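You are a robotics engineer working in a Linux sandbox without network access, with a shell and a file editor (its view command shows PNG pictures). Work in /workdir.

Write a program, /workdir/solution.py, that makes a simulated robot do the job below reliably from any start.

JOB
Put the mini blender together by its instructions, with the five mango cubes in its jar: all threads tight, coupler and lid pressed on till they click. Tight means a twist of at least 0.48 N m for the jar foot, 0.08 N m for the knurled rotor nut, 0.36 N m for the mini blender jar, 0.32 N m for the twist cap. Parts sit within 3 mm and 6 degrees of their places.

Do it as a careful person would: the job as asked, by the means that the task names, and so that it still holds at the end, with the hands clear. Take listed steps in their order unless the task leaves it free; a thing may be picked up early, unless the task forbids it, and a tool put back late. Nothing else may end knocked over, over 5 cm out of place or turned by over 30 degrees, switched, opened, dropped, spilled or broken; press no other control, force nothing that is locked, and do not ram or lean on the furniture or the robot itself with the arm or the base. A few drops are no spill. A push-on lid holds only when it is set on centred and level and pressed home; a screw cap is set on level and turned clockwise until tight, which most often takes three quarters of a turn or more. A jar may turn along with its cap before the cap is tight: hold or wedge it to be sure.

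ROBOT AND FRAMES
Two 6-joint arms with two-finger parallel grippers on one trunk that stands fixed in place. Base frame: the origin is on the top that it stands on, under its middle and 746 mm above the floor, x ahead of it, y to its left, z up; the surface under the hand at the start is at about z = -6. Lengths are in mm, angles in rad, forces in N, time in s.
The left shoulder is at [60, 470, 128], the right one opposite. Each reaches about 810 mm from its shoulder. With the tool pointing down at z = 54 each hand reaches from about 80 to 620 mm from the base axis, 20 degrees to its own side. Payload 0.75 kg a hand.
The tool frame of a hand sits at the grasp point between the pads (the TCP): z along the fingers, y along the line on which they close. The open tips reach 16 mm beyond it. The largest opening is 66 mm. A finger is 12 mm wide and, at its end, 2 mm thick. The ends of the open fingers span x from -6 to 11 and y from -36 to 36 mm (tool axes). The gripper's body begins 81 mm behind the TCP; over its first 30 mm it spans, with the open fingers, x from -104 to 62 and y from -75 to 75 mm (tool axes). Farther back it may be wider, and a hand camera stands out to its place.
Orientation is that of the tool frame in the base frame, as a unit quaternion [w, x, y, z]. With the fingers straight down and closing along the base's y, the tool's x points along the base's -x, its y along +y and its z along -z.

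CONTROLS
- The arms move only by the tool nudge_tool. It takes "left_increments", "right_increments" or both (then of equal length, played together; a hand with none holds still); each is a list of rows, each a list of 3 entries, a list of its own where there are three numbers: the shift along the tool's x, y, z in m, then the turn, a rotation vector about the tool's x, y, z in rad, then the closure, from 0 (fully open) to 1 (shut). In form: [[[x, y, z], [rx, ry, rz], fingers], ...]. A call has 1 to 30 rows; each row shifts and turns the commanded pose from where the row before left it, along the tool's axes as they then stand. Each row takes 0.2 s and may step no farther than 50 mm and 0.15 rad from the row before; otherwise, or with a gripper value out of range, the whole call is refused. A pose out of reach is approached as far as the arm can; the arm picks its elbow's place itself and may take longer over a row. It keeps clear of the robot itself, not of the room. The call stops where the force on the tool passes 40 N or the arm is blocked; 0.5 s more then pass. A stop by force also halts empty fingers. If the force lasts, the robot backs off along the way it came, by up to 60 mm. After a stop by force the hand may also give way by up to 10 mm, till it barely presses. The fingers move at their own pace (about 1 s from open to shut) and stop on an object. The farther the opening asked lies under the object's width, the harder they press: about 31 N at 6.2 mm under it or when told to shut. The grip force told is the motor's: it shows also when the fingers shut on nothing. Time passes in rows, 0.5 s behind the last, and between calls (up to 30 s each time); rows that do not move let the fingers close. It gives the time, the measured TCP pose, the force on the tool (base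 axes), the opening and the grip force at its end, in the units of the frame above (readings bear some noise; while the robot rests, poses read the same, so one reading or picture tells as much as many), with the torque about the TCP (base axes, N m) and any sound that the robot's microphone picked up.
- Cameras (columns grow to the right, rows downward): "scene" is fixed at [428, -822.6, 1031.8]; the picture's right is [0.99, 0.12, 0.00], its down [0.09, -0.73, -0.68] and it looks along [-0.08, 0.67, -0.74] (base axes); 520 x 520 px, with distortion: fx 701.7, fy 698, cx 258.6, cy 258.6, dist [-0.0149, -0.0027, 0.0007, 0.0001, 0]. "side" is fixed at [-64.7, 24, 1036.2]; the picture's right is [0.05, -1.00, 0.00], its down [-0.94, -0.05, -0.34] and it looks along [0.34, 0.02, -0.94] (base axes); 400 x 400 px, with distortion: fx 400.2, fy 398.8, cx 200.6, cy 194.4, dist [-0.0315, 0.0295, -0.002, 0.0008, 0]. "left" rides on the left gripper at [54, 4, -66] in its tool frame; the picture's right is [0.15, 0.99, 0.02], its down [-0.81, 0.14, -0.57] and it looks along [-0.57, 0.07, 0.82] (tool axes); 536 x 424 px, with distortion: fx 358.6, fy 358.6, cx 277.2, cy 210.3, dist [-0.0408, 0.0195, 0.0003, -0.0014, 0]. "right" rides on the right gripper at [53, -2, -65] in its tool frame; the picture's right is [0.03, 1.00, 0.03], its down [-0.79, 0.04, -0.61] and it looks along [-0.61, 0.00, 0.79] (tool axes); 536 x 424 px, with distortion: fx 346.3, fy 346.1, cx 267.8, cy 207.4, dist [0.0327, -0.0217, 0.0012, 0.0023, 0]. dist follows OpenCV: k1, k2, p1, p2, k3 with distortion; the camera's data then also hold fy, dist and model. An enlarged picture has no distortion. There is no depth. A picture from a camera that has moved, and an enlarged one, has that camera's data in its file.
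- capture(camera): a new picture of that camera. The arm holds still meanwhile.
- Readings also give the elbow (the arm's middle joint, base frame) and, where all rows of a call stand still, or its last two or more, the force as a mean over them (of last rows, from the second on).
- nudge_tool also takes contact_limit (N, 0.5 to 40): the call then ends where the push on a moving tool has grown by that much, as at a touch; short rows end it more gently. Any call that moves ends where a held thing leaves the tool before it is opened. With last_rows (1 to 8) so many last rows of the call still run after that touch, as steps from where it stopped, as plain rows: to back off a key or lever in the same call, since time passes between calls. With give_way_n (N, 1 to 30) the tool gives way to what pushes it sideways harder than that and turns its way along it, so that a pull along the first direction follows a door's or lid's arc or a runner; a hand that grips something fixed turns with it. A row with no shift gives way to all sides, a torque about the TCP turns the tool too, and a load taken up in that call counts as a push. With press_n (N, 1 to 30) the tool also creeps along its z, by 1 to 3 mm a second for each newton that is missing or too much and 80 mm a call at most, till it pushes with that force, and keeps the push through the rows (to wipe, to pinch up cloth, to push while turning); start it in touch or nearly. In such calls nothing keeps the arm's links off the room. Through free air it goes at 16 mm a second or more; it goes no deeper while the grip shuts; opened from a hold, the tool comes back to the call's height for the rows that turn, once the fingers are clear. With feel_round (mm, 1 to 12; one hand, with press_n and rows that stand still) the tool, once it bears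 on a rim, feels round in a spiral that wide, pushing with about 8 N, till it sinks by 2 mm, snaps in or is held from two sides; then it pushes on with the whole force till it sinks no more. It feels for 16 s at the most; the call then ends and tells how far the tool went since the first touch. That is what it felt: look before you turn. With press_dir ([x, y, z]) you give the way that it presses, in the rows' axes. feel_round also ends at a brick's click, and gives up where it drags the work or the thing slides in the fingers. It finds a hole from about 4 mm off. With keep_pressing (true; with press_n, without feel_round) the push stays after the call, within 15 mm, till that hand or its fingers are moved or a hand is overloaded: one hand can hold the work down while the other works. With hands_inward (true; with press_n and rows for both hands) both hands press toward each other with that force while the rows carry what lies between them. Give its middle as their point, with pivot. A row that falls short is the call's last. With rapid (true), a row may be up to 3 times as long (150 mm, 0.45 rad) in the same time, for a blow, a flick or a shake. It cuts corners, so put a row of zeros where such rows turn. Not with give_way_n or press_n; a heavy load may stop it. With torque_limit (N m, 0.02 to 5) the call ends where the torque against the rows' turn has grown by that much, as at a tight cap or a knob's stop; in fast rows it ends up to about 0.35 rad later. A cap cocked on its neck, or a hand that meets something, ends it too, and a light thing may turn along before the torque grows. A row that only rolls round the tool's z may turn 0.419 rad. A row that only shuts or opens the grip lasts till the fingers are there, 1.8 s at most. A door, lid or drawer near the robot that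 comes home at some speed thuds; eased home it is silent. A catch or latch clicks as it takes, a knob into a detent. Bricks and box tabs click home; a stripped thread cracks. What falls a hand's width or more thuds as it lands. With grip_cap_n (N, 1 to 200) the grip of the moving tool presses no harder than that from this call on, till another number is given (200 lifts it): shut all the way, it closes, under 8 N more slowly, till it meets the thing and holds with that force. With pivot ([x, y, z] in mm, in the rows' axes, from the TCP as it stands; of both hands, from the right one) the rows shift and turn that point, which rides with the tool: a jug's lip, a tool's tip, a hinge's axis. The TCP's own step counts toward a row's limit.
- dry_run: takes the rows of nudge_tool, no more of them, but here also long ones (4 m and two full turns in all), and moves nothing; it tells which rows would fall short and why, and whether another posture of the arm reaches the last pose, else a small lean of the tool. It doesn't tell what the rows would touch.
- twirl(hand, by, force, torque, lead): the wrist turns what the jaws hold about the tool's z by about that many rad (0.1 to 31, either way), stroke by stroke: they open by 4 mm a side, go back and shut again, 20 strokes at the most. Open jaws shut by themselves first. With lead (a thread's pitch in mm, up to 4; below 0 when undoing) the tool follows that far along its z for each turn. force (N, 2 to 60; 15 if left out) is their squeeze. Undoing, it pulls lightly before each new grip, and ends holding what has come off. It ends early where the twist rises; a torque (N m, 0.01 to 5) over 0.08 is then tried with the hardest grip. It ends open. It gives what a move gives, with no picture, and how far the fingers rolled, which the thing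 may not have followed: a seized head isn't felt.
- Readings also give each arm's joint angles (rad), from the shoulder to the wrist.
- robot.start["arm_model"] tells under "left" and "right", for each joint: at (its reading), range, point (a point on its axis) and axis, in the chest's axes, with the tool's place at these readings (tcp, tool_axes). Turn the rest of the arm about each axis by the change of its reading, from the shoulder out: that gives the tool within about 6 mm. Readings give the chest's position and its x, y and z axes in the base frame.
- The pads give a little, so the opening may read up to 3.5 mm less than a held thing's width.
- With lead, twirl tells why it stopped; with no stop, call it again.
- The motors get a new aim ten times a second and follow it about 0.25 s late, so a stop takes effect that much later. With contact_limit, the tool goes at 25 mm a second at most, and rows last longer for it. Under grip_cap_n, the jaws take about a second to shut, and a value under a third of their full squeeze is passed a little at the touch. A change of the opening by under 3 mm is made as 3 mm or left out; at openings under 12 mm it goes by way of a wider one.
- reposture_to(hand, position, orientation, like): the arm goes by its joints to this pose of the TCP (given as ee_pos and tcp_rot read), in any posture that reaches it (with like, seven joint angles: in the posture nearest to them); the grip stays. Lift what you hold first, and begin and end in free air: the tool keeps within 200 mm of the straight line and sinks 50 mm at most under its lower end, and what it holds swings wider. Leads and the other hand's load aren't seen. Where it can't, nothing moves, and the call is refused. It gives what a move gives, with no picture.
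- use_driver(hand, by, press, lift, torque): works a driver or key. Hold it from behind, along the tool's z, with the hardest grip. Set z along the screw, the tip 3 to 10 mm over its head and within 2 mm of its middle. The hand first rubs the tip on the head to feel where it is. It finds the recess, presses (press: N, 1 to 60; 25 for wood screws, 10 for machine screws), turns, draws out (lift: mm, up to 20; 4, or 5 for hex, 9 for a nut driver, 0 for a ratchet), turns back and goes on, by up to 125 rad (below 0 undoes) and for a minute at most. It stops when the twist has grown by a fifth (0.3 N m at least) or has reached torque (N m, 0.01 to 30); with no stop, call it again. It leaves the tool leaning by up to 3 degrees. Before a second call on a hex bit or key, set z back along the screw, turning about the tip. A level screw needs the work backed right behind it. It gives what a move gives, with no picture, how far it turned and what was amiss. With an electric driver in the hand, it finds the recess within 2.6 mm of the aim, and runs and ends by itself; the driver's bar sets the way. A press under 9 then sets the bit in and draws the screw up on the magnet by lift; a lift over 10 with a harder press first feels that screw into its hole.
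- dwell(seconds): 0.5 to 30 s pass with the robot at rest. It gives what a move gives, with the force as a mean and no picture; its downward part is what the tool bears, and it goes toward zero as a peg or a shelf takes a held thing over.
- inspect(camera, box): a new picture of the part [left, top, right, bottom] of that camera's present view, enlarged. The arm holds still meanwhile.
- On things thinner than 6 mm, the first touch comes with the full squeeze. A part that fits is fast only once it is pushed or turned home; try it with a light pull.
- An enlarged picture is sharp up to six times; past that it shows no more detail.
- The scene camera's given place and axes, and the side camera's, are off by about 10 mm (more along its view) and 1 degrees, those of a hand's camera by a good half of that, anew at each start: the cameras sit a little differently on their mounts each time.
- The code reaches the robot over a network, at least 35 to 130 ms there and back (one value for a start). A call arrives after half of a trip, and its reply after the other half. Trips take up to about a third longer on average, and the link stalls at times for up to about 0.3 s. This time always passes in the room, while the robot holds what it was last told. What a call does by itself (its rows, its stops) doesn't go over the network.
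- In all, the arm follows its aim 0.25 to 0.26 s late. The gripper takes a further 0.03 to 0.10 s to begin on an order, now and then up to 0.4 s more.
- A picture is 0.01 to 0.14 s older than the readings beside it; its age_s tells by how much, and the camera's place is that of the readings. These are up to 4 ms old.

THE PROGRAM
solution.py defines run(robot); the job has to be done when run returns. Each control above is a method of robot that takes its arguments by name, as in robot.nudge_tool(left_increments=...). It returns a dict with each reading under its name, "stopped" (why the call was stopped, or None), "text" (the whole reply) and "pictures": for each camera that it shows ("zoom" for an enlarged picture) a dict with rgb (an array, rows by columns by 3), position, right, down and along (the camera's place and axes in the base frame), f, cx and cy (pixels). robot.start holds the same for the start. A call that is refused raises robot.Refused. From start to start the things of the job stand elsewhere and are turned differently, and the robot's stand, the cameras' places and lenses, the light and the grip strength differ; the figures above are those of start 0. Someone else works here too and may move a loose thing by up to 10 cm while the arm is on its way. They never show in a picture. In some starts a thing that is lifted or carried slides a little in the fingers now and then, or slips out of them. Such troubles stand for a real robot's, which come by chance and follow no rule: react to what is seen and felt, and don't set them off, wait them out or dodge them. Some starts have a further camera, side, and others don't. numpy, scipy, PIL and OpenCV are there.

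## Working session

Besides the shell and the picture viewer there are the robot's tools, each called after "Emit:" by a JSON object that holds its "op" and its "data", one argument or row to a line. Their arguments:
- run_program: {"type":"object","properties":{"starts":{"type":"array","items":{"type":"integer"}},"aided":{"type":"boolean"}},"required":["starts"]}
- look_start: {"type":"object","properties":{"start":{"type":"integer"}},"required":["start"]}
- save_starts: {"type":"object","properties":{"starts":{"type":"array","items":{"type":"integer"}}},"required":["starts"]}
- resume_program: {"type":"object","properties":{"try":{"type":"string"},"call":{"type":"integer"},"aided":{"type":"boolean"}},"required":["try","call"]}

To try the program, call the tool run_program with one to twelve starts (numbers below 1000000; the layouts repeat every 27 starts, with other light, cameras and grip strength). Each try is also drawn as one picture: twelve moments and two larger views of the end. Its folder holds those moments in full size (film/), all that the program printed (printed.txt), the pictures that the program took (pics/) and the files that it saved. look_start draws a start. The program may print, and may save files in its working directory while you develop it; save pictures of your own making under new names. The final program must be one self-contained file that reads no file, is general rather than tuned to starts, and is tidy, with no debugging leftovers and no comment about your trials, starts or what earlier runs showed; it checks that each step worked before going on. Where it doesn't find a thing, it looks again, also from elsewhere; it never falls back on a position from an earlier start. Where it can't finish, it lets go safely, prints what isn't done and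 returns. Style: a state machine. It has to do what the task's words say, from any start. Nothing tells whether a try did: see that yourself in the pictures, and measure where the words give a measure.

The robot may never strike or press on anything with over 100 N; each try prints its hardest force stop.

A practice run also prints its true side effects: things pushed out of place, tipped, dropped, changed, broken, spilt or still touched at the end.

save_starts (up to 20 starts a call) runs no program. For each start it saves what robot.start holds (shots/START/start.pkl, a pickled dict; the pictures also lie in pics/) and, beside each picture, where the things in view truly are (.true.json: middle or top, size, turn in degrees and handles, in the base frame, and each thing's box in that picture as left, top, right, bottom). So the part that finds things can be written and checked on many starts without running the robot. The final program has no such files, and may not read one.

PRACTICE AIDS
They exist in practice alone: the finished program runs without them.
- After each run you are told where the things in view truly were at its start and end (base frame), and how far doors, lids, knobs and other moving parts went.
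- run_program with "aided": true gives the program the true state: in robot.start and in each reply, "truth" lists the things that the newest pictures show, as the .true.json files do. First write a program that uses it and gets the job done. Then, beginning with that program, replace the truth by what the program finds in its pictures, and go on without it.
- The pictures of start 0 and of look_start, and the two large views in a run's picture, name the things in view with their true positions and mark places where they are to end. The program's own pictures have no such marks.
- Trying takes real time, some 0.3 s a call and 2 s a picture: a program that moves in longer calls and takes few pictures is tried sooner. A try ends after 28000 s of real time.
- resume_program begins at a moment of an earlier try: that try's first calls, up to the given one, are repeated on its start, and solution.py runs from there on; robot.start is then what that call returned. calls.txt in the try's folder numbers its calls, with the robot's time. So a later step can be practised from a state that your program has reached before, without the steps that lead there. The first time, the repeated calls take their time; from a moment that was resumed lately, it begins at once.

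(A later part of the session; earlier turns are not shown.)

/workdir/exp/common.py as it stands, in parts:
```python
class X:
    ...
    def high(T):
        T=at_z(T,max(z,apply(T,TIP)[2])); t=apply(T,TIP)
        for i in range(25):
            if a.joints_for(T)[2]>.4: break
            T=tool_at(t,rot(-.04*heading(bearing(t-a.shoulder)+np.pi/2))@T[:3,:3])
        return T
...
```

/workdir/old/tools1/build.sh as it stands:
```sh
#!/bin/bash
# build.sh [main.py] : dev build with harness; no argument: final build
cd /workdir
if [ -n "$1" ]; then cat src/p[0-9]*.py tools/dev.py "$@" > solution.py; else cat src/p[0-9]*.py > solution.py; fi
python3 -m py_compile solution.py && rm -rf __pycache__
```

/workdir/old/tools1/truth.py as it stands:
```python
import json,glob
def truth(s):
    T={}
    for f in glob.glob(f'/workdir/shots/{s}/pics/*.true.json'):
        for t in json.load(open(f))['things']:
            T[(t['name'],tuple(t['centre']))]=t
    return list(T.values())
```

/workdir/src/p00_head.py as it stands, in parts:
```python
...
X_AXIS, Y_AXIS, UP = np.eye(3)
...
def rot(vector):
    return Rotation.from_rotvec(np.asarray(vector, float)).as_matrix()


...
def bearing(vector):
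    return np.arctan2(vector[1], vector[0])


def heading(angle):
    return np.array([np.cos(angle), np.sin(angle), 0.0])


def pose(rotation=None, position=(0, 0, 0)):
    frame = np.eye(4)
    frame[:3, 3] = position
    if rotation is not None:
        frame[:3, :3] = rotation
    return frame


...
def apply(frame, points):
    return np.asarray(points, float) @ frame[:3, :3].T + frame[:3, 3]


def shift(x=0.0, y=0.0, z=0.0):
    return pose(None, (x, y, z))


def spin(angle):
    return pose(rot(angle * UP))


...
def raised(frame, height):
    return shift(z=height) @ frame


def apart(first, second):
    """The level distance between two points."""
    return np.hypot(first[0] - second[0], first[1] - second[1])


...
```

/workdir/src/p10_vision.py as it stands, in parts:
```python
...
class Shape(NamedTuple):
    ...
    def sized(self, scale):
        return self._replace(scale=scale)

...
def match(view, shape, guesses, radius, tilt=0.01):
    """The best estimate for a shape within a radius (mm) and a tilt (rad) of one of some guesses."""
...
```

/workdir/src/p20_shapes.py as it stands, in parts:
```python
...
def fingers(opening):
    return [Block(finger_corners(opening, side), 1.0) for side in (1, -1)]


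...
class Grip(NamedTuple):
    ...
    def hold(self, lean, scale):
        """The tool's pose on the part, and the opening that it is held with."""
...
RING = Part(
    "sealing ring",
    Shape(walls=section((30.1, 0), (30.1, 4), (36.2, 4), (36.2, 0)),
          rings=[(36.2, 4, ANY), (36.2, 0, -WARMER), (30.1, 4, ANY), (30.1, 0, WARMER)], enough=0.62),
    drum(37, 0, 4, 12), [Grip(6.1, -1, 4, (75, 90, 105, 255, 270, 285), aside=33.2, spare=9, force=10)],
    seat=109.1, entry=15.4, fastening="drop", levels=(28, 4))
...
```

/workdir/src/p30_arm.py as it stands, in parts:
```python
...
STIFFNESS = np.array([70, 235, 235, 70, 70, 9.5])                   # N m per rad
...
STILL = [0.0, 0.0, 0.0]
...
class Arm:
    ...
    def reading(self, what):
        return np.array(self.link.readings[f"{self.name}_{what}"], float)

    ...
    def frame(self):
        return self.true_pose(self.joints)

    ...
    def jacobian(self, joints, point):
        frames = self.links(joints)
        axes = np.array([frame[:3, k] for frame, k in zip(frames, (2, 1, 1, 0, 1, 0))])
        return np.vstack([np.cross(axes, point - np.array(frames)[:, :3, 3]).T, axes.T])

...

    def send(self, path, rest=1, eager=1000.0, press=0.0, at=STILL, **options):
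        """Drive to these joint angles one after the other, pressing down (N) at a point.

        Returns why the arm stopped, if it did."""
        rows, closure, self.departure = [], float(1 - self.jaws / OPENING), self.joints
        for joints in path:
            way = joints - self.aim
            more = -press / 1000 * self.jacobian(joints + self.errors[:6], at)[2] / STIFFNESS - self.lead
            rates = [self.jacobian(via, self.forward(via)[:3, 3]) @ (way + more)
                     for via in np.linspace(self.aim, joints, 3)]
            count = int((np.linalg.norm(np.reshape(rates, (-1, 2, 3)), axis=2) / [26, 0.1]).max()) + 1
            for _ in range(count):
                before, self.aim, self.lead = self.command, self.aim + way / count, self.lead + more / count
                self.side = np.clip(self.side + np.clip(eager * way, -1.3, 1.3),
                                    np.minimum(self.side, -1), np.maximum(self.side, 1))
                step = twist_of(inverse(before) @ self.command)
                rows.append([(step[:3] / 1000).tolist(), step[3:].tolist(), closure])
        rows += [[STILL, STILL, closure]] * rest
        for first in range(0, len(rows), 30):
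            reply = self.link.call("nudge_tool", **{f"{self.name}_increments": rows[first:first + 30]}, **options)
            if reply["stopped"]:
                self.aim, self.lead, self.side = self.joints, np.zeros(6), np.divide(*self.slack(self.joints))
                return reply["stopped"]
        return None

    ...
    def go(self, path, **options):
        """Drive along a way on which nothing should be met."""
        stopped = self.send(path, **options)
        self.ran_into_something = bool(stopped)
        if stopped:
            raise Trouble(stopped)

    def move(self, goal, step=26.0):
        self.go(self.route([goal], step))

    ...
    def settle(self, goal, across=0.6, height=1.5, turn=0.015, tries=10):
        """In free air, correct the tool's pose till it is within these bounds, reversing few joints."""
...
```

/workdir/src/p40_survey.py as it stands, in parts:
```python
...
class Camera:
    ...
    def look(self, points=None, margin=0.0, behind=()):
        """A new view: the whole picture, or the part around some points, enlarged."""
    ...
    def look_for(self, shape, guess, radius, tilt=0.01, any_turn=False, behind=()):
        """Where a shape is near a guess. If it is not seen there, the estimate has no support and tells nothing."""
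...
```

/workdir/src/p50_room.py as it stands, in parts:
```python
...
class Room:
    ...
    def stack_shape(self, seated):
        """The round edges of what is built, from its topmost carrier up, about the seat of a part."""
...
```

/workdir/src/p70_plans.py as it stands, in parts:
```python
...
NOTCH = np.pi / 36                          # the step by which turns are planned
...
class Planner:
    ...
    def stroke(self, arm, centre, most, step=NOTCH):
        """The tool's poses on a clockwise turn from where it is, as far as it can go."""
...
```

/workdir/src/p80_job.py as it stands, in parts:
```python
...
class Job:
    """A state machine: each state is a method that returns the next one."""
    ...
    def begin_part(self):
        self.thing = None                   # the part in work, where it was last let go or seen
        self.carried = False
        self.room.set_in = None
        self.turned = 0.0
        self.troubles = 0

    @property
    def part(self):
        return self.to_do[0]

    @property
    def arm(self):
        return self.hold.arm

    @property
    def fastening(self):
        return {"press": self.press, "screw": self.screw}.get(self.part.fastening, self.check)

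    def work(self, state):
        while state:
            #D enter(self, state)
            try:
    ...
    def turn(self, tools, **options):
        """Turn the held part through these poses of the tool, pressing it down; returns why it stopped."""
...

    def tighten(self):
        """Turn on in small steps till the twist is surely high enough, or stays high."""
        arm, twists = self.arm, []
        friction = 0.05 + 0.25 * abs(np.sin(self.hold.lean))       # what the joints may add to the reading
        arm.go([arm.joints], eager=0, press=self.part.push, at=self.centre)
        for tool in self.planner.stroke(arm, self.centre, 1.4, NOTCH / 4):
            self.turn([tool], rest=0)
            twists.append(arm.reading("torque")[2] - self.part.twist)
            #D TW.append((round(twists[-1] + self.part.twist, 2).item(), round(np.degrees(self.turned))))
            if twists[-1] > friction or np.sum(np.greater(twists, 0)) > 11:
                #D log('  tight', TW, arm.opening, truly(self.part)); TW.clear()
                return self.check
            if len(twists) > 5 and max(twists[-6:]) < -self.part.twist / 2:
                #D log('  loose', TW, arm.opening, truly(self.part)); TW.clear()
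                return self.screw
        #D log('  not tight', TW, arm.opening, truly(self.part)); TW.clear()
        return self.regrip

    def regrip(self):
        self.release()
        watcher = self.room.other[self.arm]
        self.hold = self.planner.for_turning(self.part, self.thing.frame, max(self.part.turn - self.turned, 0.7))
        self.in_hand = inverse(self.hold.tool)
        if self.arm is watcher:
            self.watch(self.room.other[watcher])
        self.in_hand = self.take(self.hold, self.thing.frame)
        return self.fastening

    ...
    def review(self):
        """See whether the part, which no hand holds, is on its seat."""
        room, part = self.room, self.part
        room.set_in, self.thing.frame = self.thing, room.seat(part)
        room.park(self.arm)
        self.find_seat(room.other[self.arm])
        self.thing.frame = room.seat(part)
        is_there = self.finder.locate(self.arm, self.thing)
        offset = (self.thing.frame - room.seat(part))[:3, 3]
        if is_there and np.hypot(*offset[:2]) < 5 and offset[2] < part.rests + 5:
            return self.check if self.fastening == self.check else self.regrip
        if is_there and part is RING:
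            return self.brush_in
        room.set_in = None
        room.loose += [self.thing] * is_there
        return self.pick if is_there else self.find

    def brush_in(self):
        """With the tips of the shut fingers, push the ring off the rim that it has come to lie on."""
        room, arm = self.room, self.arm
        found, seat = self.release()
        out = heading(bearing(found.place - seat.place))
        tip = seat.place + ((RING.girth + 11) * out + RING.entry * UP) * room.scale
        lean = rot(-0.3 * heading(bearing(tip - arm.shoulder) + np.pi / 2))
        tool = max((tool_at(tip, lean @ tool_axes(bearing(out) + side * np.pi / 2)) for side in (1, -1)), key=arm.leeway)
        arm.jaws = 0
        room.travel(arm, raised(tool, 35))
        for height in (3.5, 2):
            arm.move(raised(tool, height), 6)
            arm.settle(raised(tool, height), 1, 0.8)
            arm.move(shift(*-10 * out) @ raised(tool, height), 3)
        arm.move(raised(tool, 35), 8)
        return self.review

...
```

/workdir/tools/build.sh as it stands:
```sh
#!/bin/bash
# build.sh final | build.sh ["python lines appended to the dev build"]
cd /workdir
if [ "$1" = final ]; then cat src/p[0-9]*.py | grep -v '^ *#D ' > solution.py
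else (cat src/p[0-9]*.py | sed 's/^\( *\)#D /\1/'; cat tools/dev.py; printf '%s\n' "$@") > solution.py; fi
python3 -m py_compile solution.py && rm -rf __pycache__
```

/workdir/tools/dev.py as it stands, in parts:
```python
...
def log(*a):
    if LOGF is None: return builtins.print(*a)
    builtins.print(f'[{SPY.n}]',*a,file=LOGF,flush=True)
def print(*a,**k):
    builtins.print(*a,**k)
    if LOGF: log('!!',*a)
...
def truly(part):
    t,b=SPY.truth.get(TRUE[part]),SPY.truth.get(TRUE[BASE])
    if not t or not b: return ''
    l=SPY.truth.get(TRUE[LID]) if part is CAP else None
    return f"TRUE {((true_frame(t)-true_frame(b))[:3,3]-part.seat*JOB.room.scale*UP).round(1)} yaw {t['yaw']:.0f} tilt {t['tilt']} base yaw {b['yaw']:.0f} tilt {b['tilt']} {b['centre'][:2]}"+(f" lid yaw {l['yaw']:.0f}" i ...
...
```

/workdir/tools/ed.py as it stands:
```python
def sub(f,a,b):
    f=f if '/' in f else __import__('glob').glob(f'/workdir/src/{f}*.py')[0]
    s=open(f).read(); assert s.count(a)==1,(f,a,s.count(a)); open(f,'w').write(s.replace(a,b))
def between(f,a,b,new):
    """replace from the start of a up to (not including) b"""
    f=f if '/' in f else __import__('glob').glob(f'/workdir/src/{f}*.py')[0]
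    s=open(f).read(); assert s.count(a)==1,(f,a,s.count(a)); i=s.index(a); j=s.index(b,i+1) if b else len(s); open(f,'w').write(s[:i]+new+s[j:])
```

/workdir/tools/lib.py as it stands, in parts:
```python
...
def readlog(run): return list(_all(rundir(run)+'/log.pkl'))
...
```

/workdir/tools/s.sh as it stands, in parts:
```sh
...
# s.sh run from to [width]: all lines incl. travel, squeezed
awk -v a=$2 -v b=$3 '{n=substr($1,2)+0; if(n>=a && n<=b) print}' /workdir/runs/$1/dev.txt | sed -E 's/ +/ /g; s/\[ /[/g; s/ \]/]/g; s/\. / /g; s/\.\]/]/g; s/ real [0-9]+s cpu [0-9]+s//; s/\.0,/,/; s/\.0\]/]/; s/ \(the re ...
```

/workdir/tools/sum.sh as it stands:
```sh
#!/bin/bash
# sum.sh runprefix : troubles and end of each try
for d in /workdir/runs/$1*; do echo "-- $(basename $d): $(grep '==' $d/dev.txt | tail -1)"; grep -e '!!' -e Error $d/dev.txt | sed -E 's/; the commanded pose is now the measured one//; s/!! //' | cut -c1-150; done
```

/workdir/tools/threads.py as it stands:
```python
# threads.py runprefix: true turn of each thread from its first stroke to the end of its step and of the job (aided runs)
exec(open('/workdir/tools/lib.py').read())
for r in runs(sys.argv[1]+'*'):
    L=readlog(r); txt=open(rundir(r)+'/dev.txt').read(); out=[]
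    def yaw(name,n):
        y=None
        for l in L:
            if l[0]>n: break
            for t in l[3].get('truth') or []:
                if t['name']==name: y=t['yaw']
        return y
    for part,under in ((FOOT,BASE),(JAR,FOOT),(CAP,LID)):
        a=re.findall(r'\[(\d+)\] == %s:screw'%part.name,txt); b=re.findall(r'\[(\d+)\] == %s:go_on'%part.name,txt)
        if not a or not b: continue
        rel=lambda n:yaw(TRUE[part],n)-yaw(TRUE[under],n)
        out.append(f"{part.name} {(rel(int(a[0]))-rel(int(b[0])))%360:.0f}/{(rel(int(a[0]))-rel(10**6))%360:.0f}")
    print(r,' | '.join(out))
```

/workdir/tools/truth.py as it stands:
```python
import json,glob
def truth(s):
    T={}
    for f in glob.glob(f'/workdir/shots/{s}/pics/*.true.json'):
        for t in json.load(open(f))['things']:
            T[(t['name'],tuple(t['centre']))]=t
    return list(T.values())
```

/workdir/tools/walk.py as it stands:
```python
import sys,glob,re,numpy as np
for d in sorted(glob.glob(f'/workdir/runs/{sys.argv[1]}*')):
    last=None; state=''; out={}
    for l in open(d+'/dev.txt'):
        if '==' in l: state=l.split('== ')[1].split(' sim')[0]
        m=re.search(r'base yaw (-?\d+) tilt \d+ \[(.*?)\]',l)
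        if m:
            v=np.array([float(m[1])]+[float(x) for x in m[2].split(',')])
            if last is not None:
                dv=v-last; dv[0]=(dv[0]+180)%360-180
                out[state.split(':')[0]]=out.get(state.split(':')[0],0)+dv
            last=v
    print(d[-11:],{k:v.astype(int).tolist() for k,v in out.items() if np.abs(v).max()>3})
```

```bash
cd /workdir && (timeout 1500 python3 tools/cap.py "range(27)" 90 > /tmp/c0.txt 2>&1 &); cat > exp/brush.py <<'E'
_place=Job.place
def place(self):
    nxt=_place(self)
    if self.part is RING and not self.troubles:
        T=shift(*4*heading(self.room.base.place[0]*7))@self.arm.frame
        self.arm.move(T,3); self.arm.settle(T)
    return nxt
Job.place=place
E
tools/build.sh "SKIP=[COUPLER,NUT]" "STOP='jar:find'" "$(cat exp/brush.py)"
```

```text
(no output)
```

Emit:
{"op": "run_program", "data": {
  "starts": [48,64,80,54,50,58],
  "aided": true
}}

```text
start 48: the program ran to its end; ended at 2126 s after 838 calls; force stops 0; side effects: none; picture: runs/057_start48/film.png
truly, at the start (base frame, mm): mini blender base middle [412.0, 37.0, 45.0], turned 66.0 degrees; four-winged rotor middle [284.0, 425.0, 9.0], turned -120.0 degrees; sealing ring middle [450.0, 387.0, 28.0], turned 84.0 degrees; mango cube middle [291.0, 345.0, 11.0], turned -114.0 degrees; mango cube middle [350.0, -279.0, 19.0], turned -34.0 degrees; mango cube middle [323.0, -222.0, 19.0], turned 9.0 degrees; mango cube middle [303.0, -259.0, 19.0], turned -173.0 degrees; mango cube middle [190.0, -234.0, 7.0], turned 23.0 degrees; drive coupler middle [261.0, 252.0, 8.0], turned -166.0 degrees; jar foot middle [447.0, 269.0, 26.0], turned -29.0 degrees; knurled rotor nut middle [357.0, -234.0, 16.0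], turned -7.0 degrees; mini blender jar middle [464.0, -137.0, 65.0], turned 99.0 degrees; mini blender lid middle [302.0, -134.0, 16.0], turned -126.0 degrees; twist cap middle [443.0, -275.0, 14.0], turned -7.0 degrees; blender parts tray middle [367.0, 336.0, 11.0], turned -96.0 degrees; blender jar tray middle [367.0, -191.0, 3.0], turned -89.0 degrees
truly, at the end (base frame, mm): mini blender base middle [408.0, 38.0, 45.0], turned 59.0 degrees; four-winged rotor middle [408.0, 38.0, 116.0], turned -82.0 degrees; sealing ring middle [405.0, 41.0, 117.0], turned -116.0 degrees; mango cube middle [290.0, 345.0, 11.0], turned -114.0 degrees; mango cube middle [350.0, -279.0, 19.0], turned -34.0 degrees; mango cube middle [323.0, -222.0, 19.0], turned 9.0 degrees; mango cube middle [303.0, -259.0, 19.0], turned -173.0 degrees; mango cube middle [190.0, -234.0, 7.0], turned 23.0 degrees; drive coupler middle [261.0, 252.0, 8.0], turned -166.0 degrees; jar foot middle [408.0, 38.0, 106.0], turned 85.0 degrees; knurled rotor nut middle [357.0, -234.0, 16.0], turned -7.0 degrees; mini blender jar middle [464.0, -137.0, 65.0], turned 99.0 degrees; mini blender lid middle [302.0, -134.0, 16.0], turned -126.0 degrees; twist cap middle [443.0, -275.0, 14.0], turned -7.0 degrees; ripe mango bottle middle [280.0, -588.0, 68.0], turned -94.0 degrees; blender parts tray middle [367.0, 336.0, 11.0], turned -96.0 degrees
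sealing ring, check: it does not sit right
sealing ring, find: it is not to be found
sealing ring, find: it is not to be found
sealing ring, find: it is not to be found
sealing ring, find: it is not to be found
sealing ring, find: it is not to be found
sealing ring, find: it is not to be found
sealing ring, find: it is not to be found
sealing ring, find: it is not to be found
sealing ring, find: it is not to be found
Not done: sealing ring, jar, mango cube, mango cube, mango cube, mango cube, mango cube, lid, twist cap

start 64: the program ran to its end; ended at 515 s after 303 calls; force stops 0; side effects: none; picture: runs/057_start64/film.png
truly, at the start (base frame, mm): mini blender base middle [380.0, 32.0, 45.0], turned -165.0 degrees; four-winged rotor middle [284.0, 363.0, 9.0], turned -84.0 degrees; sealing ring middle [432.0, 362.0, 26.0], turned -82.0 degrees; mango cube middle [262.0, -304.0, 20.0], turned -110.0 degrees; mango cube middle [251.0, -269.0, 20.0], turned 28.0 degrees; mango cube middle [312.0, -313.0, 20.0], turned -131.0 degrees; mango cube middle [324.0, -256.0, 20.0], turned -167.0 degrees; mango cube middle [173.0, -247.0, 8.0], turned 171.0 degrees; drive coupler middle [280.0, 253.0, 9.0], turned 127.0 degrees; jar foot middle [409.0, 235.0, 26.0], turned 165.0 degrees; knurled rotor nut middle [307.0, 277.0, 10.0], turned 174.0 degrees; mini blender jar middle [448.0, -170.0, 65.0], turned -91.0 degrees; mini blender lid middle [290.0, -156.0, 17.0], turned -109.0 degrees; twist cap middle [428.0, -301.0, 15.0], turned -48.0 degrees; mini blender leaflet middle [619.0, 41.0, 125.0], turned -88.0 degrees; small fruit board middle [303.0, -288.0, 6.0], turned 91.0 degrees
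truly, at the end (base frame, mm): mini blender base middle [411.0, 52.0, 45.0], turned 154.0 degrees; four-winged rotor middle [411.0, 52.0, 114.0], turned 36.0 degrees; sealing ring middle [411.0, 53.0, 106.0], turned 79.0 degrees; mango cube middle [262.0, -304.0, 20.0], turned -110.0 degrees; mango cube middle [251.0, -269.0, 20.0], turned 28.0 degrees; mango cube middle [312.0, -313.0, 20.0], turned -131.0 degrees; mango cube middle [324.0, -256.0, 20.0], turned -167.0 degrees; mango cube middle [173.0, -247.0, 8.0], turned 171.0 degrees; drive coupler middle [280.0, 253.0, 9.0], turned 127.0 degrees; jar foot middle [411.0, 52.0, 105.0], turned -90.0 degrees; knurled rotor nut middle [307.0, 277.0, 10.0], turned 174.0 degrees; mini blender jar middle [448.0, -170.0, 65.0], turned -91.0 degrees; mini blender lid middle [290.0, -156.0, 17.0], turned -109.0 degrees; twist cap middle [428.0, -301.0, 15.0], turned -48.0 degrees; mini blender leaflet middle [619.0, 41.0, 125.0], turned -88.0 degrees; blender parts tray middle [360.0, 311.0, 11.0], turned -94.0 degrees

start 80: the program ran to its end; ended at 496 s after 257 calls; force stops 0; side effects: none; picture: runs/057_start80/film.png
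truly, at the start (base frame, mm): mini blender base middle [326.0, 58.0, 42.0], turned -136.0 degrees; four-winged rotor middle [337.0, 414.0, 6.0], turned 177.0 degrees; sealing ring middle [465.0, 374.0, 25.0], turned 92.0 degrees; mango cube middle [339.0, -241.0, 17.0], turned 96.0 degrees; mango cube middle [318.0, -287.0, 17.0], turned 116.0 degrees; mango cube middle [269.0, -241.0, 17.0], turned 159.0 degrees; mango cube middle [258.0, -295.0, 17.0], turned 37.0 degrees; mango cube middle [137.0, -268.0, 5.0], turned 41.0 degrees; drive coupler middle [258.0, 271.0, 6.0], turned 10.0 degrees; jar foot middle [433.0, 280.0, 23.0], turned -117.0 degrees; knurled rotor nut middle [323.0, 296.0, 7.0], turned -31.0 degrees; mini blender jar middle [416.0, -177.0, 63.0], turned -42.0 degrees; mini blender lid middle [265.0, -166.0, 14.0], turned -80.0 degrees; twist cap middle [410.0, -283.0, 12.0], turned 166.0 degrees; blender jar tray middle [328.0, -217.0, 2.0], turned -94.0 degrees; small fruit board middle [276.0, -279.0, 3.0], turned -88.0 degrees
truly, at the end (base frame, mm): mini blender base middle [326.0, 58.0, 42.0], turned -136.0 degrees; four-winged rotor middle [326.0, 57.0, 113.0], turned -90.0 degrees; sealing ring middle [327.0, 58.0, 104.0], turned 81.0 degrees; mango cube middle [339.0, -241.0, 17.0], turned 96.0 degrees; mango cube middle [318.0, -287.0, 17.0], turned 116.0 degrees; mango cube middle [269.0, -241.0, 17.0], turned 159.0 degrees; mango cube middle [258.0, -295.0, 17.0], turned 37.0 degrees; mango cube middle [137.0, -268.0, 5.0], turned 41.0 degrees; drive coupler middle [258.0, 270.0, 6.0], turned 10.0 degrees; jar foot middle [326.0, 58.0, 103.0], turned 33.0 degrees; knurled rotor nut middle [323.0, 296.0, 7.0], turned -31.0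 degrees; mini blender jar middle [416.0, -177.0, 63.0], turned -42.0 degrees; mini blender lid middle [265.0, -166.0, 14.0], turned -80.0 degrees; twist cap middle [410.0, -283.0, 12.0], turned 166.0 degrees; mini blender leaflet middle [618.0, 20.0, 131.0], turned -97.0 degrees; blender jar tray middle [328.0, -217.0, 2.0], turned -94.0 degrees

start 54: the program ran to its end; ended at 2171 s after 861 calls; force stops 0; side effects: none; picture: runs/057_start54/film.png
truly, at the start (base frame, mm): mini blender base middle [422.0, 70.0, 44.0], turned 29.0 degrees; four-winged rotor middle [278.0, 427.0, 6.0], turned -37.0 degrees; sealing ring middle [397.0, 428.0, 24.0], turned 96.0 degrees; mango cube middle [245.0, -271.0, 17.0], turned 174.0 degrees; mango cube middle [261.0, -228.0, 17.0], turned -22.0 degrees; mango cube middle [324.0, -269.0, 17.0], turned -99.0 degrees; mango cube middle [320.0, -225.0, 17.0], turned 128.0 degrees; mango cube middle [175.0, -216.0, 5.0], turned -157.0 degrees; drive coupler middle [233.0, 281.0, 6.0], turned 69.0 degrees; jar foot middle [385.0, 316.0, 24.0], turned 12.0 degrees; knurled rotor nut middle [267.0, 364.0, 6.0], turned -156.0 degrees; mini blender jar middle [442.0, -147.0, 65.0], turned -53.0 degrees; mini blender lid middle [290.0, -126.0, 14.0], turned -42.0 degrees; twist cap middle [440.0, -245.0, 12.0], turned -26.0 degrees; blender jar tray middle [358.0, -182.0, 1.0], turned -89.0 degrees; small fruit board middle [310.0, -244.0, 2.0], turned 91.0 degrees
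truly, at the end (base frame, mm): mini blender base middle [422.0, 69.0, 44.0], turned 29.0 degrees; four-winged rotor middle [421.0, 69.0, 118.0], turned 36.0 degrees; sealing ring middle [417.0, 67.0, 120.0], turned -103.0 degrees; mango cube middle [245.0, -271.0, 17.0], turned 174.0 degrees; mango cube middle [261.0, -228.0, 17.0], turned -22.0 degrees; mango cube middle [324.0, -269.0, 17.0], turned -99.0 degrees; mango cube middle [320.0, -225.0, 17.0], turned 128.0 degrees; mango cube middle [175.0, -216.0, 5.0], turned -157.0 degrees; drive coupler middle [233.0, 281.0, 6.0], turned 69.0 degrees; jar foot middle [422.0, 69.0, 108.0], turned 128.0 degrees; knurled rotor nut middle [267.0, 364.0, 6.0], turned -156.0 degrees; mini blender jar middle [442.0, -147.0, 65.0], turned -53.0 degrees; mini blender lid middle [290.0, -126.0, 14.0], turned -42.0 degrees; twist cap middle [440.0, -245.0, 12.0], turned -26.0 degrees; green mango bottle middle [403.0, -551.0, 64.0], turned 48.0 degrees; blender parts tray middle [330.0, 363.0, 8.0], turned -84.0 degrees
sealing ring, check: it is not seen on its seat
sealing ring, find: it is not to be found
sealing ring, find: it is not to be found
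sealing ring, find: it is not to be found
sealing ring, find: it is not to be found
sealing ring, find: it is not to be found
sealing ring, find: it is not to be found
sealing ring, find: it is not to be found
sealing ring, find: it is not to be found
sealing ring, find: it is not to be found
Not done: sealing ring, jar, mango cube, mango cube, mango cube, mango cube, mango cube, lid, twist cap

start 50: the program ran to its end; ended at 456 s after 241 calls; force stops 0; side effects: none; picture: runs/057_start50/film.png
truly, at the start (base frame, mm): mini blender base middle [379.0, 25.0, 47.0], turned -20.0 degrees; four-winged rotor middle [352.0, 334.0, 10.0], turned -26.0 degrees; sealing ring middle [467.0, 309.0, 28.0], turned 80.0 degrees; mango cube middle [353.0, -287.0, 20.0], turned 66.0 degrees; mango cube middle [301.0, -288.0, 20.0], turned -49.0 degrees; mango cube middle [359.0, 247.0, 13.0], turned -150.0 degrees; mango cube middle [299.0, -332.0, 20.0], turned -94.0 degrees; mango cube middle [138.0, -322.0, 9.0], turned -142.0 degrees; drive coupler middle [291.0, 193.0, 10.0], turned 67.0 degrees; jar foot middle [440.0, 191.0, 28.0], turned 64.0 degrees; knurled rotor nut middle [355.0, -330.0, 18.0], turned 108.0 degrees; mini blender jar middle [411.0, -213.0, 68.0], turned -78.0 degrees; mini blender lid middle [287.0, -179.0, 18.0], turned 145.0 degrees; twist cap middle [419.0, -326.0, 16.0], turned -138.0 degrees; small fruit board middle [286.0, -308.0, 6.0], turned -88.0 degrees; blender jar tray middle [338.0, -261.0, 5.0], turned -95.0 degrees
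truly, at the end (base frame, mm): mini blender base middle [379.0, 24.0, 47.0], turned -21.0 degrees; four-winged rotor middle [378.0, 25.0, 120.0], turned 69.0 degrees; sealing ring middle [379.0, 24.0, 111.0], turned -125.0 degrees; mango cube middle [353.0, -287.0, 20.0], turned 66.0 degrees; mango cube middle [301.0, -288.0, 20.0], turned -49.0 degrees; mango cube middle [359.0, 247.0, 13.0], turned -150.0 degrees; mango cube middle [299.0, -332.0, 20.0], turned -94.0 degrees; mango cube middle [138.0, -322.0, 9.0], turned -142.0 degrees; drive coupler middle [291.0, 193.0, 10.0], turned 67.0 degrees; jar foot middle [379.0, 24.0, 110.0], turned -160.0 degrees; knurled rotor nut middle [355.0, -330.0, 18.0], turned 108.0 degrees; mini blender jar middle [411.0, -213.0, 68.0], turned -78.0 degrees; mini blender lid middle [287.0, -179.0, 18.0], turned 145.0 degrees; twist cap middle [419.0, -326.0, 16.0], turned -138.0 degrees; blender parts tray middle [391.0, 264.0, 12.0], turned -98.0 degrees; mini blender leaflet middle [632.0, -69.0, 139.0], turned -96.0 degrees

start 58: the program ran to its end; ended at 2146 s after 861 calls; force stops 0; side effects: none; picture: runs/057_start58/film.png
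truly, at the start (base frame, mm): mini blender base middle [367.0, 54.0, 45.0], turned 142.0 degrees; four-winged rotor middle [276.0, 364.0, 9.0], turned 63.0 degrees; sealing ring middle [425.0, 350.0, 27.0], turned 87.0 degrees; mango cube middle [178.0, -322.0, 20.0], turned 114.0 degrees; mango cube middle [190.0, -271.0, 20.0], turned -19.0 degrees; mango cube middle [291.0, 307.0, 12.0], turned 146.0 degrees; mango cube middle [256.0, -261.0, 20.0], turned -109.0 degrees; mango cube middle [111.0, -240.0, 8.0], turned -8.0 degrees; drive coupler middle [260.0, 248.0, 9.0], turned 179.0 degrees; jar foot middle [414.0, 219.0, 26.0], turned 54.0 degrees; knurled rotor nut middle [256.0, -327.0, 18.0], turned 129.0 degrees; mini blender jar middle [381.0, -181.0, 66.0], turned -38.0 degrees; mini blender lid middle [244.0, -162.0, 17.0], turned -122.0 degrees; twist cap middle [367.0, -327.0, 15.0], turned -75.0 degrees; blender jar tray middle [300.0, -233.0, 5.0], turned -93.0 degrees; small fruit board middle [248.0, -296.0, 6.0], turned 87.0 degrees
truly, at the end (base frame, mm): mini blender base middle [366.0, 54.0, 45.0], turned 142.0 degrees; four-winged rotor middle [366.0, 53.0, 116.0], turned 85.0 degrees; sealing ring middle [366.0, 51.0, 116.0], turned -102.0 degrees; mango cube middle [178.0, -322.0, 20.0], turned 114.0 degrees; mango cube middle [190.0, -271.0, 20.0], turned -19.0 degrees; mango cube middle [291.0, 307.0, 12.0], turned 146.0 degrees; mango cube middle [256.0, -261.0, 20.0], turned -109.0 degrees; mango cube middle [111.0, -240.0, 8.0], turned -8.0 degrees; drive coupler middle [261.0, 248.0, 9.0], turned 179.0 degrees; jar foot middle [366.0, 54.0, 107.0], turned -145.0 degrees; knurled rotor nut middle [256.0, -327.0, 18.0],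 turned 129.0 degrees; mini blender jar middle [381.0, -181.0, 66.0], turned -38.0 degrees; mini blender lid middle [244.0, -162.0, 17.0], turned -122.0 degrees; twist cap middle [367.0, -327.0, 15.0], turned -75.0 degrees; blender parts tray middle [345.0, 300.0, 11.0], turned -97.0 degrees; small fruit board middle [248.0, -296.0, 6.0], turned 87.0 degrees
sealing ring, check: it is not seen on its seat
sealing ring, find: it is not to be found
sealing ring, find: it is not to be found
sealing ring, find: it is not to be found
sealing ring, find: it is not to be found
sealing ring, find: it is not to be found
sealing ring, find: it is not to be found
sealing ring, find: it is not to be found
sealing ring, find: it is not to be found
sealing ring, find: it is not to be found
Not done: sealing ring, jar, mango cube, mango cube, mango cube, mango cube, mango cube, lid, twist cap
```

```bash
cd /workdir && tools/sum.sh 057; python3 tools/walk.py 057; python3 tools/threads.py 057; for d in runs/057*; do grep -e "measure sealing" -e "== sealing ring:brush" $d/dev.txt | sed -E 's/ +/ /g; s/\| moved.*TRUE/TRUE/; s/ base.*//; s/measure sealing ring//' ; done; grep '!!' /tmp/c0.txt; wc -l /tmp/c0.txt
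```

```text
-- 057_start48: [836] == sealing ring:finish sim 2116s real 1684s cpu 226s
[247] sealing ring, check: it does not sit right
[312] sealing ring, find: it is not to be found
[379] sealing ring, find: it is not to be found
[445] sealing ring, find: it is not to be found
[511] sealing ring, find: it is not to be found
[576] sealing ring, find: it is not to be found
[641] sealing ring, find: it is not to be found
[706] sealing ring, find: it is not to be found
[771] sealing ring, find: it is not to be found
[836] sealing ring, find: it is not to be found
[838] Not done: sealing ring, jar, mango cube, mango cube, mango cube, mango cube, mango cube, lid, twist cap
-- 057_start50: [241] == jar:find sim 454s real 569s cpu 103s
-- 057_start54: [859] == sealing ring:finish sim 2162s real 1731s cpu 233s
[267] sealing ring, check: it is not seen on its seat
[332] sealing ring, find: it is not to be found
[398] sealing ring, find: it is not to be found
[465] sealing ring, find: it is not to be found
[531] sealing ring, find: it is not to be found
[596] sealing ring, find: it is not to be found
[663] sealing ring, find: it is not to be found
[729] sealing ring, find: it is not to be found
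[794] sealing ring, find: it is not to be found
[859] sealing ring, find: it is not to be found
[861] Not done: sealing ring, jar, mango cube, mango cube, mango cube, mango cube, mango cube, lid, twist cap
-- 057_start58: [859] == sealing ring:finish sim 2137s real 1797s cpu 254s
[262] sealing ring, check: it is not seen on its seat
[328] sealing ring, find: it is not to be found
[394] sealing ring, find: it is not to be found
[460] sealing ring, find: it is not to be found
[527] sealing ring, find: it is not to be found
[595] sealing ring, find: it is not to be found
[662] sealing ring, find: it is not to be found
[729] sealing ring, find: it is not to be found
[795] sealing ring, find: it is not to be found
[859] sealing ring, find: it is not to be found
[861] Not done: sealing ring, jar, mango cube, mango cube, mango cube, mango cube, mango cube, lid, twist cap
-- 057_start64: [303] == jar:find sim 512s real 638s cpu 114s
-- 057_start80: [257] == jar:find sim 493s real 637s cpu 111s
057_start48 {'jar foot': [-7, -4, 1]}
057_start50 {}
057_start54 {}
057_start58 {}
057_start64 {'jar foot': [-41, 31, 20]}
057_start80 {}
057_start48 jar foot 92/92
057_start50 jar foot 90/90
057_start54 jar foot 90/90
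057_start58 jar foot 84/84
057_start64 jar foot 91/91
057_start80 jar foot 86/86
[232]  rel [ 0.4 0.2 34.7] tilt [0.5 0. ] TRUE [ 1. 0. 34.3] yaw -116 tilt 1
[238]  rel [-0.2 0.9 20.9] tilt [-0.2 -0.1] TRUE [ 0. 1. 20.8] yaw -116 tilt 0
[247]  rel [-3. 3.4 7.8] tilt [ 9.1 -7.7] TRUE [-3. 3. 3.8] yaw -116 tilt 15
[225]  rel [-2.5 -1. 33.1] tilt [-0. -0.5] TRUE [-3. -1. 33.2] yaw -126 tilt 1
[230]  rel [-0.4 -0.1 20.3] tilt [-0.1 -0.1] TRUE [-1. 0. 20.2] yaw -126 tilt 0
[241]  rel [ 0.4 -0.6 -0.7] tilt [-0.3 0.3] TRUE [0. 0. 0.2] yaw -125 tilt 0
[253]  rel [-0.7 0.7 34.9] tilt [-0.2 -0.3] TRUE [-1. 1. 35.3] yaw -103 tilt 0
[258]  rel [-0.7 -0.1 21.9] tilt [-0.2 -0.1] TRUE [-1. 0. 22.3] yaw -103 tilt 0
[267]  rel [-4.2 -1.6 -0.7] tilt [-0. -0.] TRUE [-5. -2. 3.8] yaw -103 tilt 16
[243]  rel [ 0. 1.8 33.1] tilt [-0.2 -0.5] TRUE [ 1. 2. 32.6] yaw -102 tilt 1
[254]  rel [-0.1 0.8 20.4] tilt [-0.2 -0. ] TRUE [ 1. 0. 20.6] yaw -102 tilt 0
[262]  rel [-0.5 -3.3 -0.4] tilt [-0. -0.] TRUE [ 0. -3. 4.1] yaw -102 tilt 14
[289]  rel [ 0.4 3.4 34.7] tilt [ 0.1 -0.2] TRUE [ 0. 3. 35.5] yaw 79 tilt 0
[295]  rel [-0.4 -1.1 19.9] tilt [-0. 0.1] TRUE [ 0. -1. 19.5] yaw 79 tilt 0
[303]  rel [ 0.4 1.3 -0.5] tilt [-0.2 0.2] TRUE [0. 1. 0.5] yaw 79 tilt 0
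[234]  rel [ 1.1 3. 34.2] tilt [-0.2 -0.2] TRUE [ 1. 2. 34.2] yaw 81 tilt 0
[245]  rel [ 0.5 -0.1 19.8] tilt [-0.1 0.2] TRUE [ 0. 0. 20.2] yaw 81 tilt 0
[257]  rel [ 0.3 0.1 -0.4] tilt [-0.2 -1.4] TRUE [1. 0. 0.2] yaw 81 tilt 0
21 [470. 106.] !!no hand gets at it l.5/-1.3:95 l.4/-1.3:35 l.7/-1.1:15 l.6/-1.3:55
27 /tmp/c0.txt
```

```bash
cd /workdir && cat > tools/tw.sh <<'E'
#!/bin/bash
# tw.sh run part
r=$1; a=$(grep "== $2:lower" /workdir/runs/$r/dev.txt | head -1 | sed -E 's/\[([0-9]+)\].*/\1/'); b=$(grep "== $2:go_on" /workdir/runs/$r/dev.txt | head -1 | sed -E 's/\[([0-9]+)\].*/\1/'); awk -v a=$a -v b=${b:-9999} '{n=substr($1,2)+0; if(n>=a && n<=b) print}' /workdir/runs/$r/dev.txt | grep -e plan -e stroke -e ' tight' -e loose -e gripped -e '!!' | sed -E 's/ +/ /g; s/\), \(/ /g; s/, /@/g; s/\(.... hand\).*measured one//; s/0\.([0-9]+@)/.\1/g'
E
chmod +x tools/tw.sh; for s in 64 48 58 80; do tools/tw.sh 057_start$s "jar foot"; done; cat tools/threads.py
```

```text
[129] plan turn jar foot left lean 0.4 grip 76 merit 1.6999999999999997
[143] gripped 59.1 58.3 [-0.1 -1. -0.7] [ 0.4 -0.2 0. ]
[145] stroke 32 stopped in row 30  turned 75 M [ 0.26 -0.13 -0.01] 59.1 [ 0.5 -0.2 0.3] TRUE [ 0. 0. -1.1] yaw -33 tilt 0 base yaw -165 tilt 0 [38.0@32.0]
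[196] tight [(.4@75 .42@76 .42@78 .49@79 .51@80 .51@81 .57@82 .56@83 .58@85 .45@87 .36@88 .31@89 .36@90 .44@92 .41@93 .39@94 .44@95 .4@96 .4@97 .33@98 .42@99 .49@100 .42@101 .45@102 .4@104 .4@105 .43@106 .46@107 .44@108 .49@109 .52@110 .46@111 .44@113 .47@114 .47@115 .53@116 .52@117 .53@118 .58@119 .59@120 .56@121 .54@123 .65@123 .66@125 .66@125 .68@127 .68@128 .69@129 .68@130 .64@132)] 59.4 TRUE [-1. 0. -1.6] yaw -90 tilt 1 base yaw 154 tilt 1 [411.0@52.0]
[115] plan turn jar foot left lean 0.4 grip 76 merit 1.6999999999999997
[122] gripped 59.2 59.4 [-0.1 -0.3 -0.3] [-0.3 -0. 1.1]
[124] stroke 32 stopped in row 4  turned 7 M [-0.09 -0.06 -0.16] 59.2 [ 0.5 -0.1 0.7] TRUE [ 0. 0. -1.3] yaw 176 tilt 0 base yaw 65 tilt 0 [412.0@37.0]
[131] loose [(.17@8 .2@10 .23@11 .21@12 .2@13 .19@14)] 59.3 TRUE [ 0. 0. -1.3] yaw 169 tilt 0 base yaw 64 tilt 0 [411.0@36.0]
[133] stroke 27 stopped in row 24  turned 71 M [ 0.04 0.3 -0.16] 59.5 [-3.3 -1.1 -0. ] TRUE [ 0. 0. -2.3] yaw 112 tilt 0 base yaw 62 tilt 0 [408.0@36.0]
[158] tight [(.22@72 .23@74 .25@75 .25@75 .33@77 .34@77 .37@78 .39@80 .42@81 .48@82 .42@84 .49@85 .53@86 .54@88 .56@89 .59@90 .61@91 .61@92 .61@94 .59@95 .6@96 .7@97 .67@98 .72@99)] 60.0 TRUE [ 0. 0. -2.3] yaw 85 tilt 0 base yaw 59 tilt 0 [408.0@38.0]
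[140] plan turn jar foot left lean 0.4 grip 76 merit 1.6999999999999997
[150] gripped 59.4 59.2 [-0.9 0.7 -0.7] [-1.2 0.2 -0.6]
[153] stroke 32 None turned 80 M [-0.08 -0.99 0.34] 61.2 [0.8 2. 0.6] TRUE [ 0. 0. -1.4] yaw -138 tilt 0 base yaw 142 tilt 0 [366.0@54.0]
[163] tight [(.4@81 .53@82 .53@83 .54@84 .58@85 .59@86 .67@87 .66@89 .71@89)] 61.8 TRUE [ 1. 0. -1.4] yaw -145 tilt 0 base yaw 142 tilt 0 [366.0@54.0]
[127] plan turn jar foot left lean 0.4 grip 76 merit 1.6999999999999997
[138] gripped 60.7 58.7 [-0.1 1.2 -0.9] [-0.7 0.4 -1.2]
[140] stroke 32 stopped in row 28  turned 69 M [ 0.34 0.24 -0.25] 60.9 [ 0.1 -0.4 0. ] TRUE [ 0. 0. -1.3] yaw 51 tilt 0 base yaw -136 tilt 0 [326.0@58.0]
[160] tight [(.33@69 .36@71 .36@71 .36@72 .44@73 .45@75 .49@76 .49@78 .55@78 .56@80 .55@81 .59@82 .44@83 .6@84 .58@85 .66@85 .67@86 .7@88 .71@89)] 61.7 TRUE [ 0. 0. -1.8] yaw 33 tilt 0 base yaw -136 tilt 0 [326.0@58.0]
# threads.py runprefix: true turn of each thread from its first stroke to the end of its step and of the job (aided runs)
exec(open('/workdir/tools/lib.py').read())
for r in runs(sys.argv[1]+'*'):
    L=readlog(r); txt=open(rundir(r)+'/dev.txt').read(); out=[]
    def yaw(name,n):
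        y=None
        for l in L:
            if l[0]>n: break
            for t in l[3].get('truth') or []:
                if t['name']==name: y=t['yaw']
        return y
    for part,under in ((FOOT,BASE),(JAR,FOOT),(CAP,LID)):
        a=re.findall(r'\[(\d+)\] == %s:screw'%part.name,txt); b=re.findall(r'\[(\d+)\] == %s:go_on'%part.name,txt)
        if not a or not b: continue
        rel=lambda n:yaw(TRUE[part],n)-yaw(TRUE[under],n)
        out.append(f"{part.name} {(rel(int(a[0]))-rel(int(b[0])))%360:.0f}/{(rel(int(a[0]))-rel(10**6))%360:.0f}")
    print(r,' | '.join(out))
```

```bash
cd /workdir && cat > /tmp/a.py <<'E'
exec(open('/workdir/tools/lib.py').read())
for r,a,b in (('057_start64',143,196),('057_start58',150,163),('057_start80',138,160),('057_start48',133,158)):
    print(r)
    for l in readlog(r):
        if a<=l[0]<=b and (l[0]<a+2 or (l[0]-a)%4==0): print(l[0],np.array(l[3]['left_ee_pos']),np.array(l[3]['left_wrist_force']),np.array(l[3]['left_torque']),l[3]['left_opening'])
E
python3 /tmp/a.py
```

```text
057_start64
143 [387.   35.2 123.4] [-2.   1.8  5. ] [-0.07  0.09 -0.02] 59.1
144 [387.1  35.3 123.3] [ 3.4 -8.3 29.9] [ 0.02  0.58 -0.03] 59.1
147 [381.5  28.4 125.1] [-5.4  3.1 14.8] [ 0.   -0.89  0.4 ] 59.1
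151 [380.8  28.1 125.1] [-6.1  5.1 14.3] [ 0.21 -1.01  0.51] 59.1
155 [380.4  28.3 125.2] [-8.9  8.3 15.3] [-0.04 -1.03  0.58] 59.1
159 [381.8  32.2 125.5] [-10.4  11.8  15.8] [ 0.01 -0.97  0.36] 59.1
163 [384.6  35.  125.9] [-12.3  15.4  15.5] [ 0.04 -1.01  0.44] 59.1
167 [386.9  37.7 126.1] [-12.2  16.4  16.3] [ 0.01 -0.93  0.42] 59.1
171 [389.7  39.8 126.4] [-11.4  16.5  17.4] [ 0.03 -0.88  0.4 ] 59.1
175 [392.5  41.7 126.7] [-9.6 15.5 15.7] [-0.18 -0.85  0.44] 59.1
179 [395.9  44.6 126.6] [-9.6 16.8 14.9] [-0.24 -0.76  0.44] 59.1
183 [399.1  46.2 126.6] [-8.7 16.4 15.2] [-0.17 -0.81  0.52] 59.1
187 [402.3  47.9 126.6] [-7.  14.9 14.2] [-0.51 -0.72  0.56] 59.1
191 [403.9  48.8 126.7] [-5.1 13.6 13.4] [-0.61 -0.66  0.66] 59.4
195 [405.4  50.  126.5] [-5.4 14.4 13.4] [-0.56 -0.78  0.68] 59.4
057_start58
150 [373.3  55.1 125.1] [-1.  -0.1  8.3] [-0.12 -0.07 -0.03] 59.4
151 [373.3  55.2 125. ] [-0.5 -1.1 22.7] [-0.42 -0.21 -0.11] 59.4
154 [364.6  50.2 130.8] [-7.5  8.  21. ] [-0.08 -0.76  0.33] 61.4
158 [363.7  51.5 131.4] [-12.8  11.   21.2] [ 0.04 -0.75  0.54] 61.8
162 [363.4  51.8 131.7] [-11.7  11.3  20.5] [-0.1  -0.82  0.66] 61.8
057_start80
138 [329.5  45.4 124.2] [-1.5  2.9  7.4] [-0.17 -0.14  0.  ] 60.7
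139 [329.   45.9 123.9] [-0.2 -1.6 27.3] [ 0.28 -0.02  0.02] 60.9
142 [320.4  49.2 118.4] [-4.7  4.2 16.8] [-0.31 -0.38  0.33] 60.9
146 [320.   49.6 118.2] [-6.9  7.4 15.4] [-0.4  -0.55  0.44] 60.9
150 [320.1  49.8 118.1] [-8.1  9.7 14.4] [-0.61 -0.71  0.55] 60.9
154 [319.5  51.1 117.8] [-7.7  9.9 15.9] [-0.38 -0.52  0.44] 61.1
158 [320.   52.3 118.3] [-8.1  8.2 15.6] [-0.32 -0.18  0.67] 61.7
057_start48
133 [409.3  23.7 121.9] [ 4.9 -5.2  6.4] [ 0.04  0.3  -0.16] 59.5
134 [409.4  23.7 121.7] [ 7.5 -9.  21.7] [ 0.25  0.22 -0.17] 59.5
137 [408.9  23.7 121.5] [-4.5  5.2 13.2] [-0.06 -0.77  0.25] 59.5
141 [408.2  24.  121.4] [-4.   4.1 13.6] [ 0.12 -0.47  0.37] 59.6
145 [407.7  24.1 121. ] [-5.5  4.3 15.1] [ 0.03 -0.72  0.42] 59.6
149 [407.   23.9 120.6] [-6.5  4.3 13.2] [-0.24 -1.04  0.56] 59.6
153 [406.2  24.4 120.2] [-7.7  6.6 13.4] [-0.17 -1.08  0.61] 59.8
157 [405.4  26.6 120.5] [-9.2  8.7 14.1] [-0.14 -1.06  0.67] 60.0
```

```bash
cd /workdir && cat > /tmp/e.py <<'E'
exec(open('/workdir/tools/ed.py').read())
sub('p30',"press=0.0, at=STILL, **options):","press=0.0, at=STILL, twist=0.0, **options):")
sub('p30',"one after the other, pressing down (N) at a point.","one after the other, pressing down (N) at a point and twisting (N m) clockwise.")
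sub('p30',"""            more = -press / 1000 * self.jacobian(joints + self.errors[:6], at)[2] / STIFFNESS - self.lead
""","""            torques = [0, 0, -press / 1000, 0, 0, -twist] @ self.jacobian(joints + self.errors[:6], at)
            more = torques / STIFFNESS - self.lead
""")
between('p80',"    def tighten(self):","    def regrip",'''    def tighten(self):
        """Turn on in small steps till the twist is surely high enough, or stays high."""
        arm, enough, twists, borne = self.arm, self.part.twist, [], 0.0
        friction = 0.05 + 0.25 * abs(np.sin(self.hold.lean))       # what the joints may add to the reading
        arm.go([arm.joints], eager=0, press=self.part.push, at=self.centre)
        for tool in self.planner.stroke(arm, self.centre, 1.4, NOTCH / 4):
            self.turn([tool], rest=0, twist=borne)
            twists.append(arm.reading("torque")[2])
            borne = (borne + np.clip(twists[-1], 0, enough)) / 2
            #D TW.append((round(twists[-1], 2).item(), round(np.degrees(self.turned))))
            if twists[-1] > enough + max(friction, enough / 2) or np.sum(np.greater(twists, enough)) > 11:
                #D log('  tight', TW, arm.opening, truly(self.part)); TW.clear()
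                return self.check
            if len(twists) > 5 and max(twists[-6:]) < enough / 2:
                #D log('  loose', TW, arm.opening, truly(self.part)); TW.clear()
                return self.screw
        #D log('  not tight', TW, arm.opening, truly(self.part)); TW.clear()
        return self.regrip

''')
between('p80',"        if is_there and part is RING:","        lean = rot(-0.3",'''        room.set_in = None
        if part is RING:
            return self.brush_in
        room.loose += [self.thing] * is_there
        return self.pick if is_there else self.find

    def brush_in(self):
        """If the ring has come to lie on the foot's rim, push it in with the tips of the shut fingers."""
        room, arm = self.room, self.arm
        camera, shape, stack = room.cameras[arm], RING.shape.sized(room.scale), room.stack_shape(RING)
        seat = camera.look_for(stack, room.seat(RING), 10).frame
        cocked = [seat @ spin(k * np.pi / 4) @ pose(rot(-0.22 * Y_AXIS), (4, 0, 9)) for k in range(8)]
        found = match(camera.look(apply(seat, shape.points), 15, [(stack, seat)]), shape, cocked, 8, 0.1)
        #D log('cocked', round(found.support, 2), found.place - seat[:3, 3], np.degrees(found.frame[:2, 2]), truly(RING))
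        if found.support < shape.enough:
            return self.find
        out, way = heading(bearing(found.place - seat[:3, 3])), apart(found.place, seat[:3, 3]) + 7
        tip = apply(seat, (RING.girth * room.scale + 1 + way) * out + RING.entry * room.scale * UP)
''')
sub('p80',"shift(*-10 * out) @ raised(tool, height)","shift(*-way * out) @ raised(tool, height)")
E
python3 /tmp/e.py; cat >> exp/brush.py <<'E'
MOST_TROUBLES=3
E
sed -i 's/shift(\*4\*/shift(*4.5*/' exp/brush.py
tools/build.sh "SKIP=[COUPLER,NUT]" "STOP='mango cube:find'" "$(cat exp/brush.py)"; sed -n '/def review/,/def put_back/p' src/p80_job.py
```

```text
    def review(self):
        """See whether the part, which no hand holds, is on its seat."""
        room, part = self.room, self.part
        room.set_in, self.thing.frame = self.thing, room.seat(part)
        room.park(self.arm)
        self.find_seat(room.other[self.arm])
        self.thing.frame = room.seat(part)
        is_there = self.finder.locate(self.arm, self.thing)
        offset = (self.thing.frame - room.seat(part))[:3, 3]
        if is_there and np.hypot(*offset[:2]) < 5 and offset[2] < part.rests + 5:
            return self.check if self.fastening == self.check else self.regrip
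        room.set_in = None
        if part is RING:
            return self.brush_in
        room.loose += [self.thing] * is_there
        return self.pick if is_there else self.find

    def brush_in(self):
        """If the ring has come to lie on the foot's rim, push it in with the tips of the shut fingers."""
        room, arm = self.room, self.arm
        camera, shape, stack = room.cameras[arm], RING.shape.sized(room.scale), room.stack_shape(RING)
        seat = camera.look_for(stack, room.seat(RING), 10).frame
        cocked = [seat @ spin(k * np.pi / 4) @ pose(rot(-0.22 * Y_AXIS), (4, 0, 9)) for k in range(8)]
        found = match(camera.look(apply(seat, shape.points), 15, [(stack, seat)]), shape, cocked, 8, 0.1)
        #D log('cocked', round(found.support, 2), found.place - seat[:3, 3], np.degrees(found.frame[:2, 2]), truly(RING))
        if found.support < shape.enough:
            return self.find
        out, way = heading(bearing(found.place - seat[:3, 3])), apart(found.place, seat[:3, 3]) + 7
        tip = apply(seat, (RING.girth * room.scale + 1 + way) * out + RING.entry * room.scale * UP)
        lean = rot(-0.3 * heading(bearing(tip - arm.shoulder) + np.pi / 2))
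        tool = max((tool_at(tip, lean @ tool_axes(bearing(out) + side * np.pi / 2)) for side in (1, -1)), key=arm.leeway)
        arm.jaws = 0
        room.travel(arm, raised(tool, 35))
        for height in (3.5, 2):
            arm.move(raised(tool, height), 6)
            arm.settle(raised(tool, height), 1, 0.8)
            arm.move(shift(*-way * out) @ raised(tool, height), 3)
        arm.move(raised(tool, 35), 8)
        return self.review

    def put_back(self):
```

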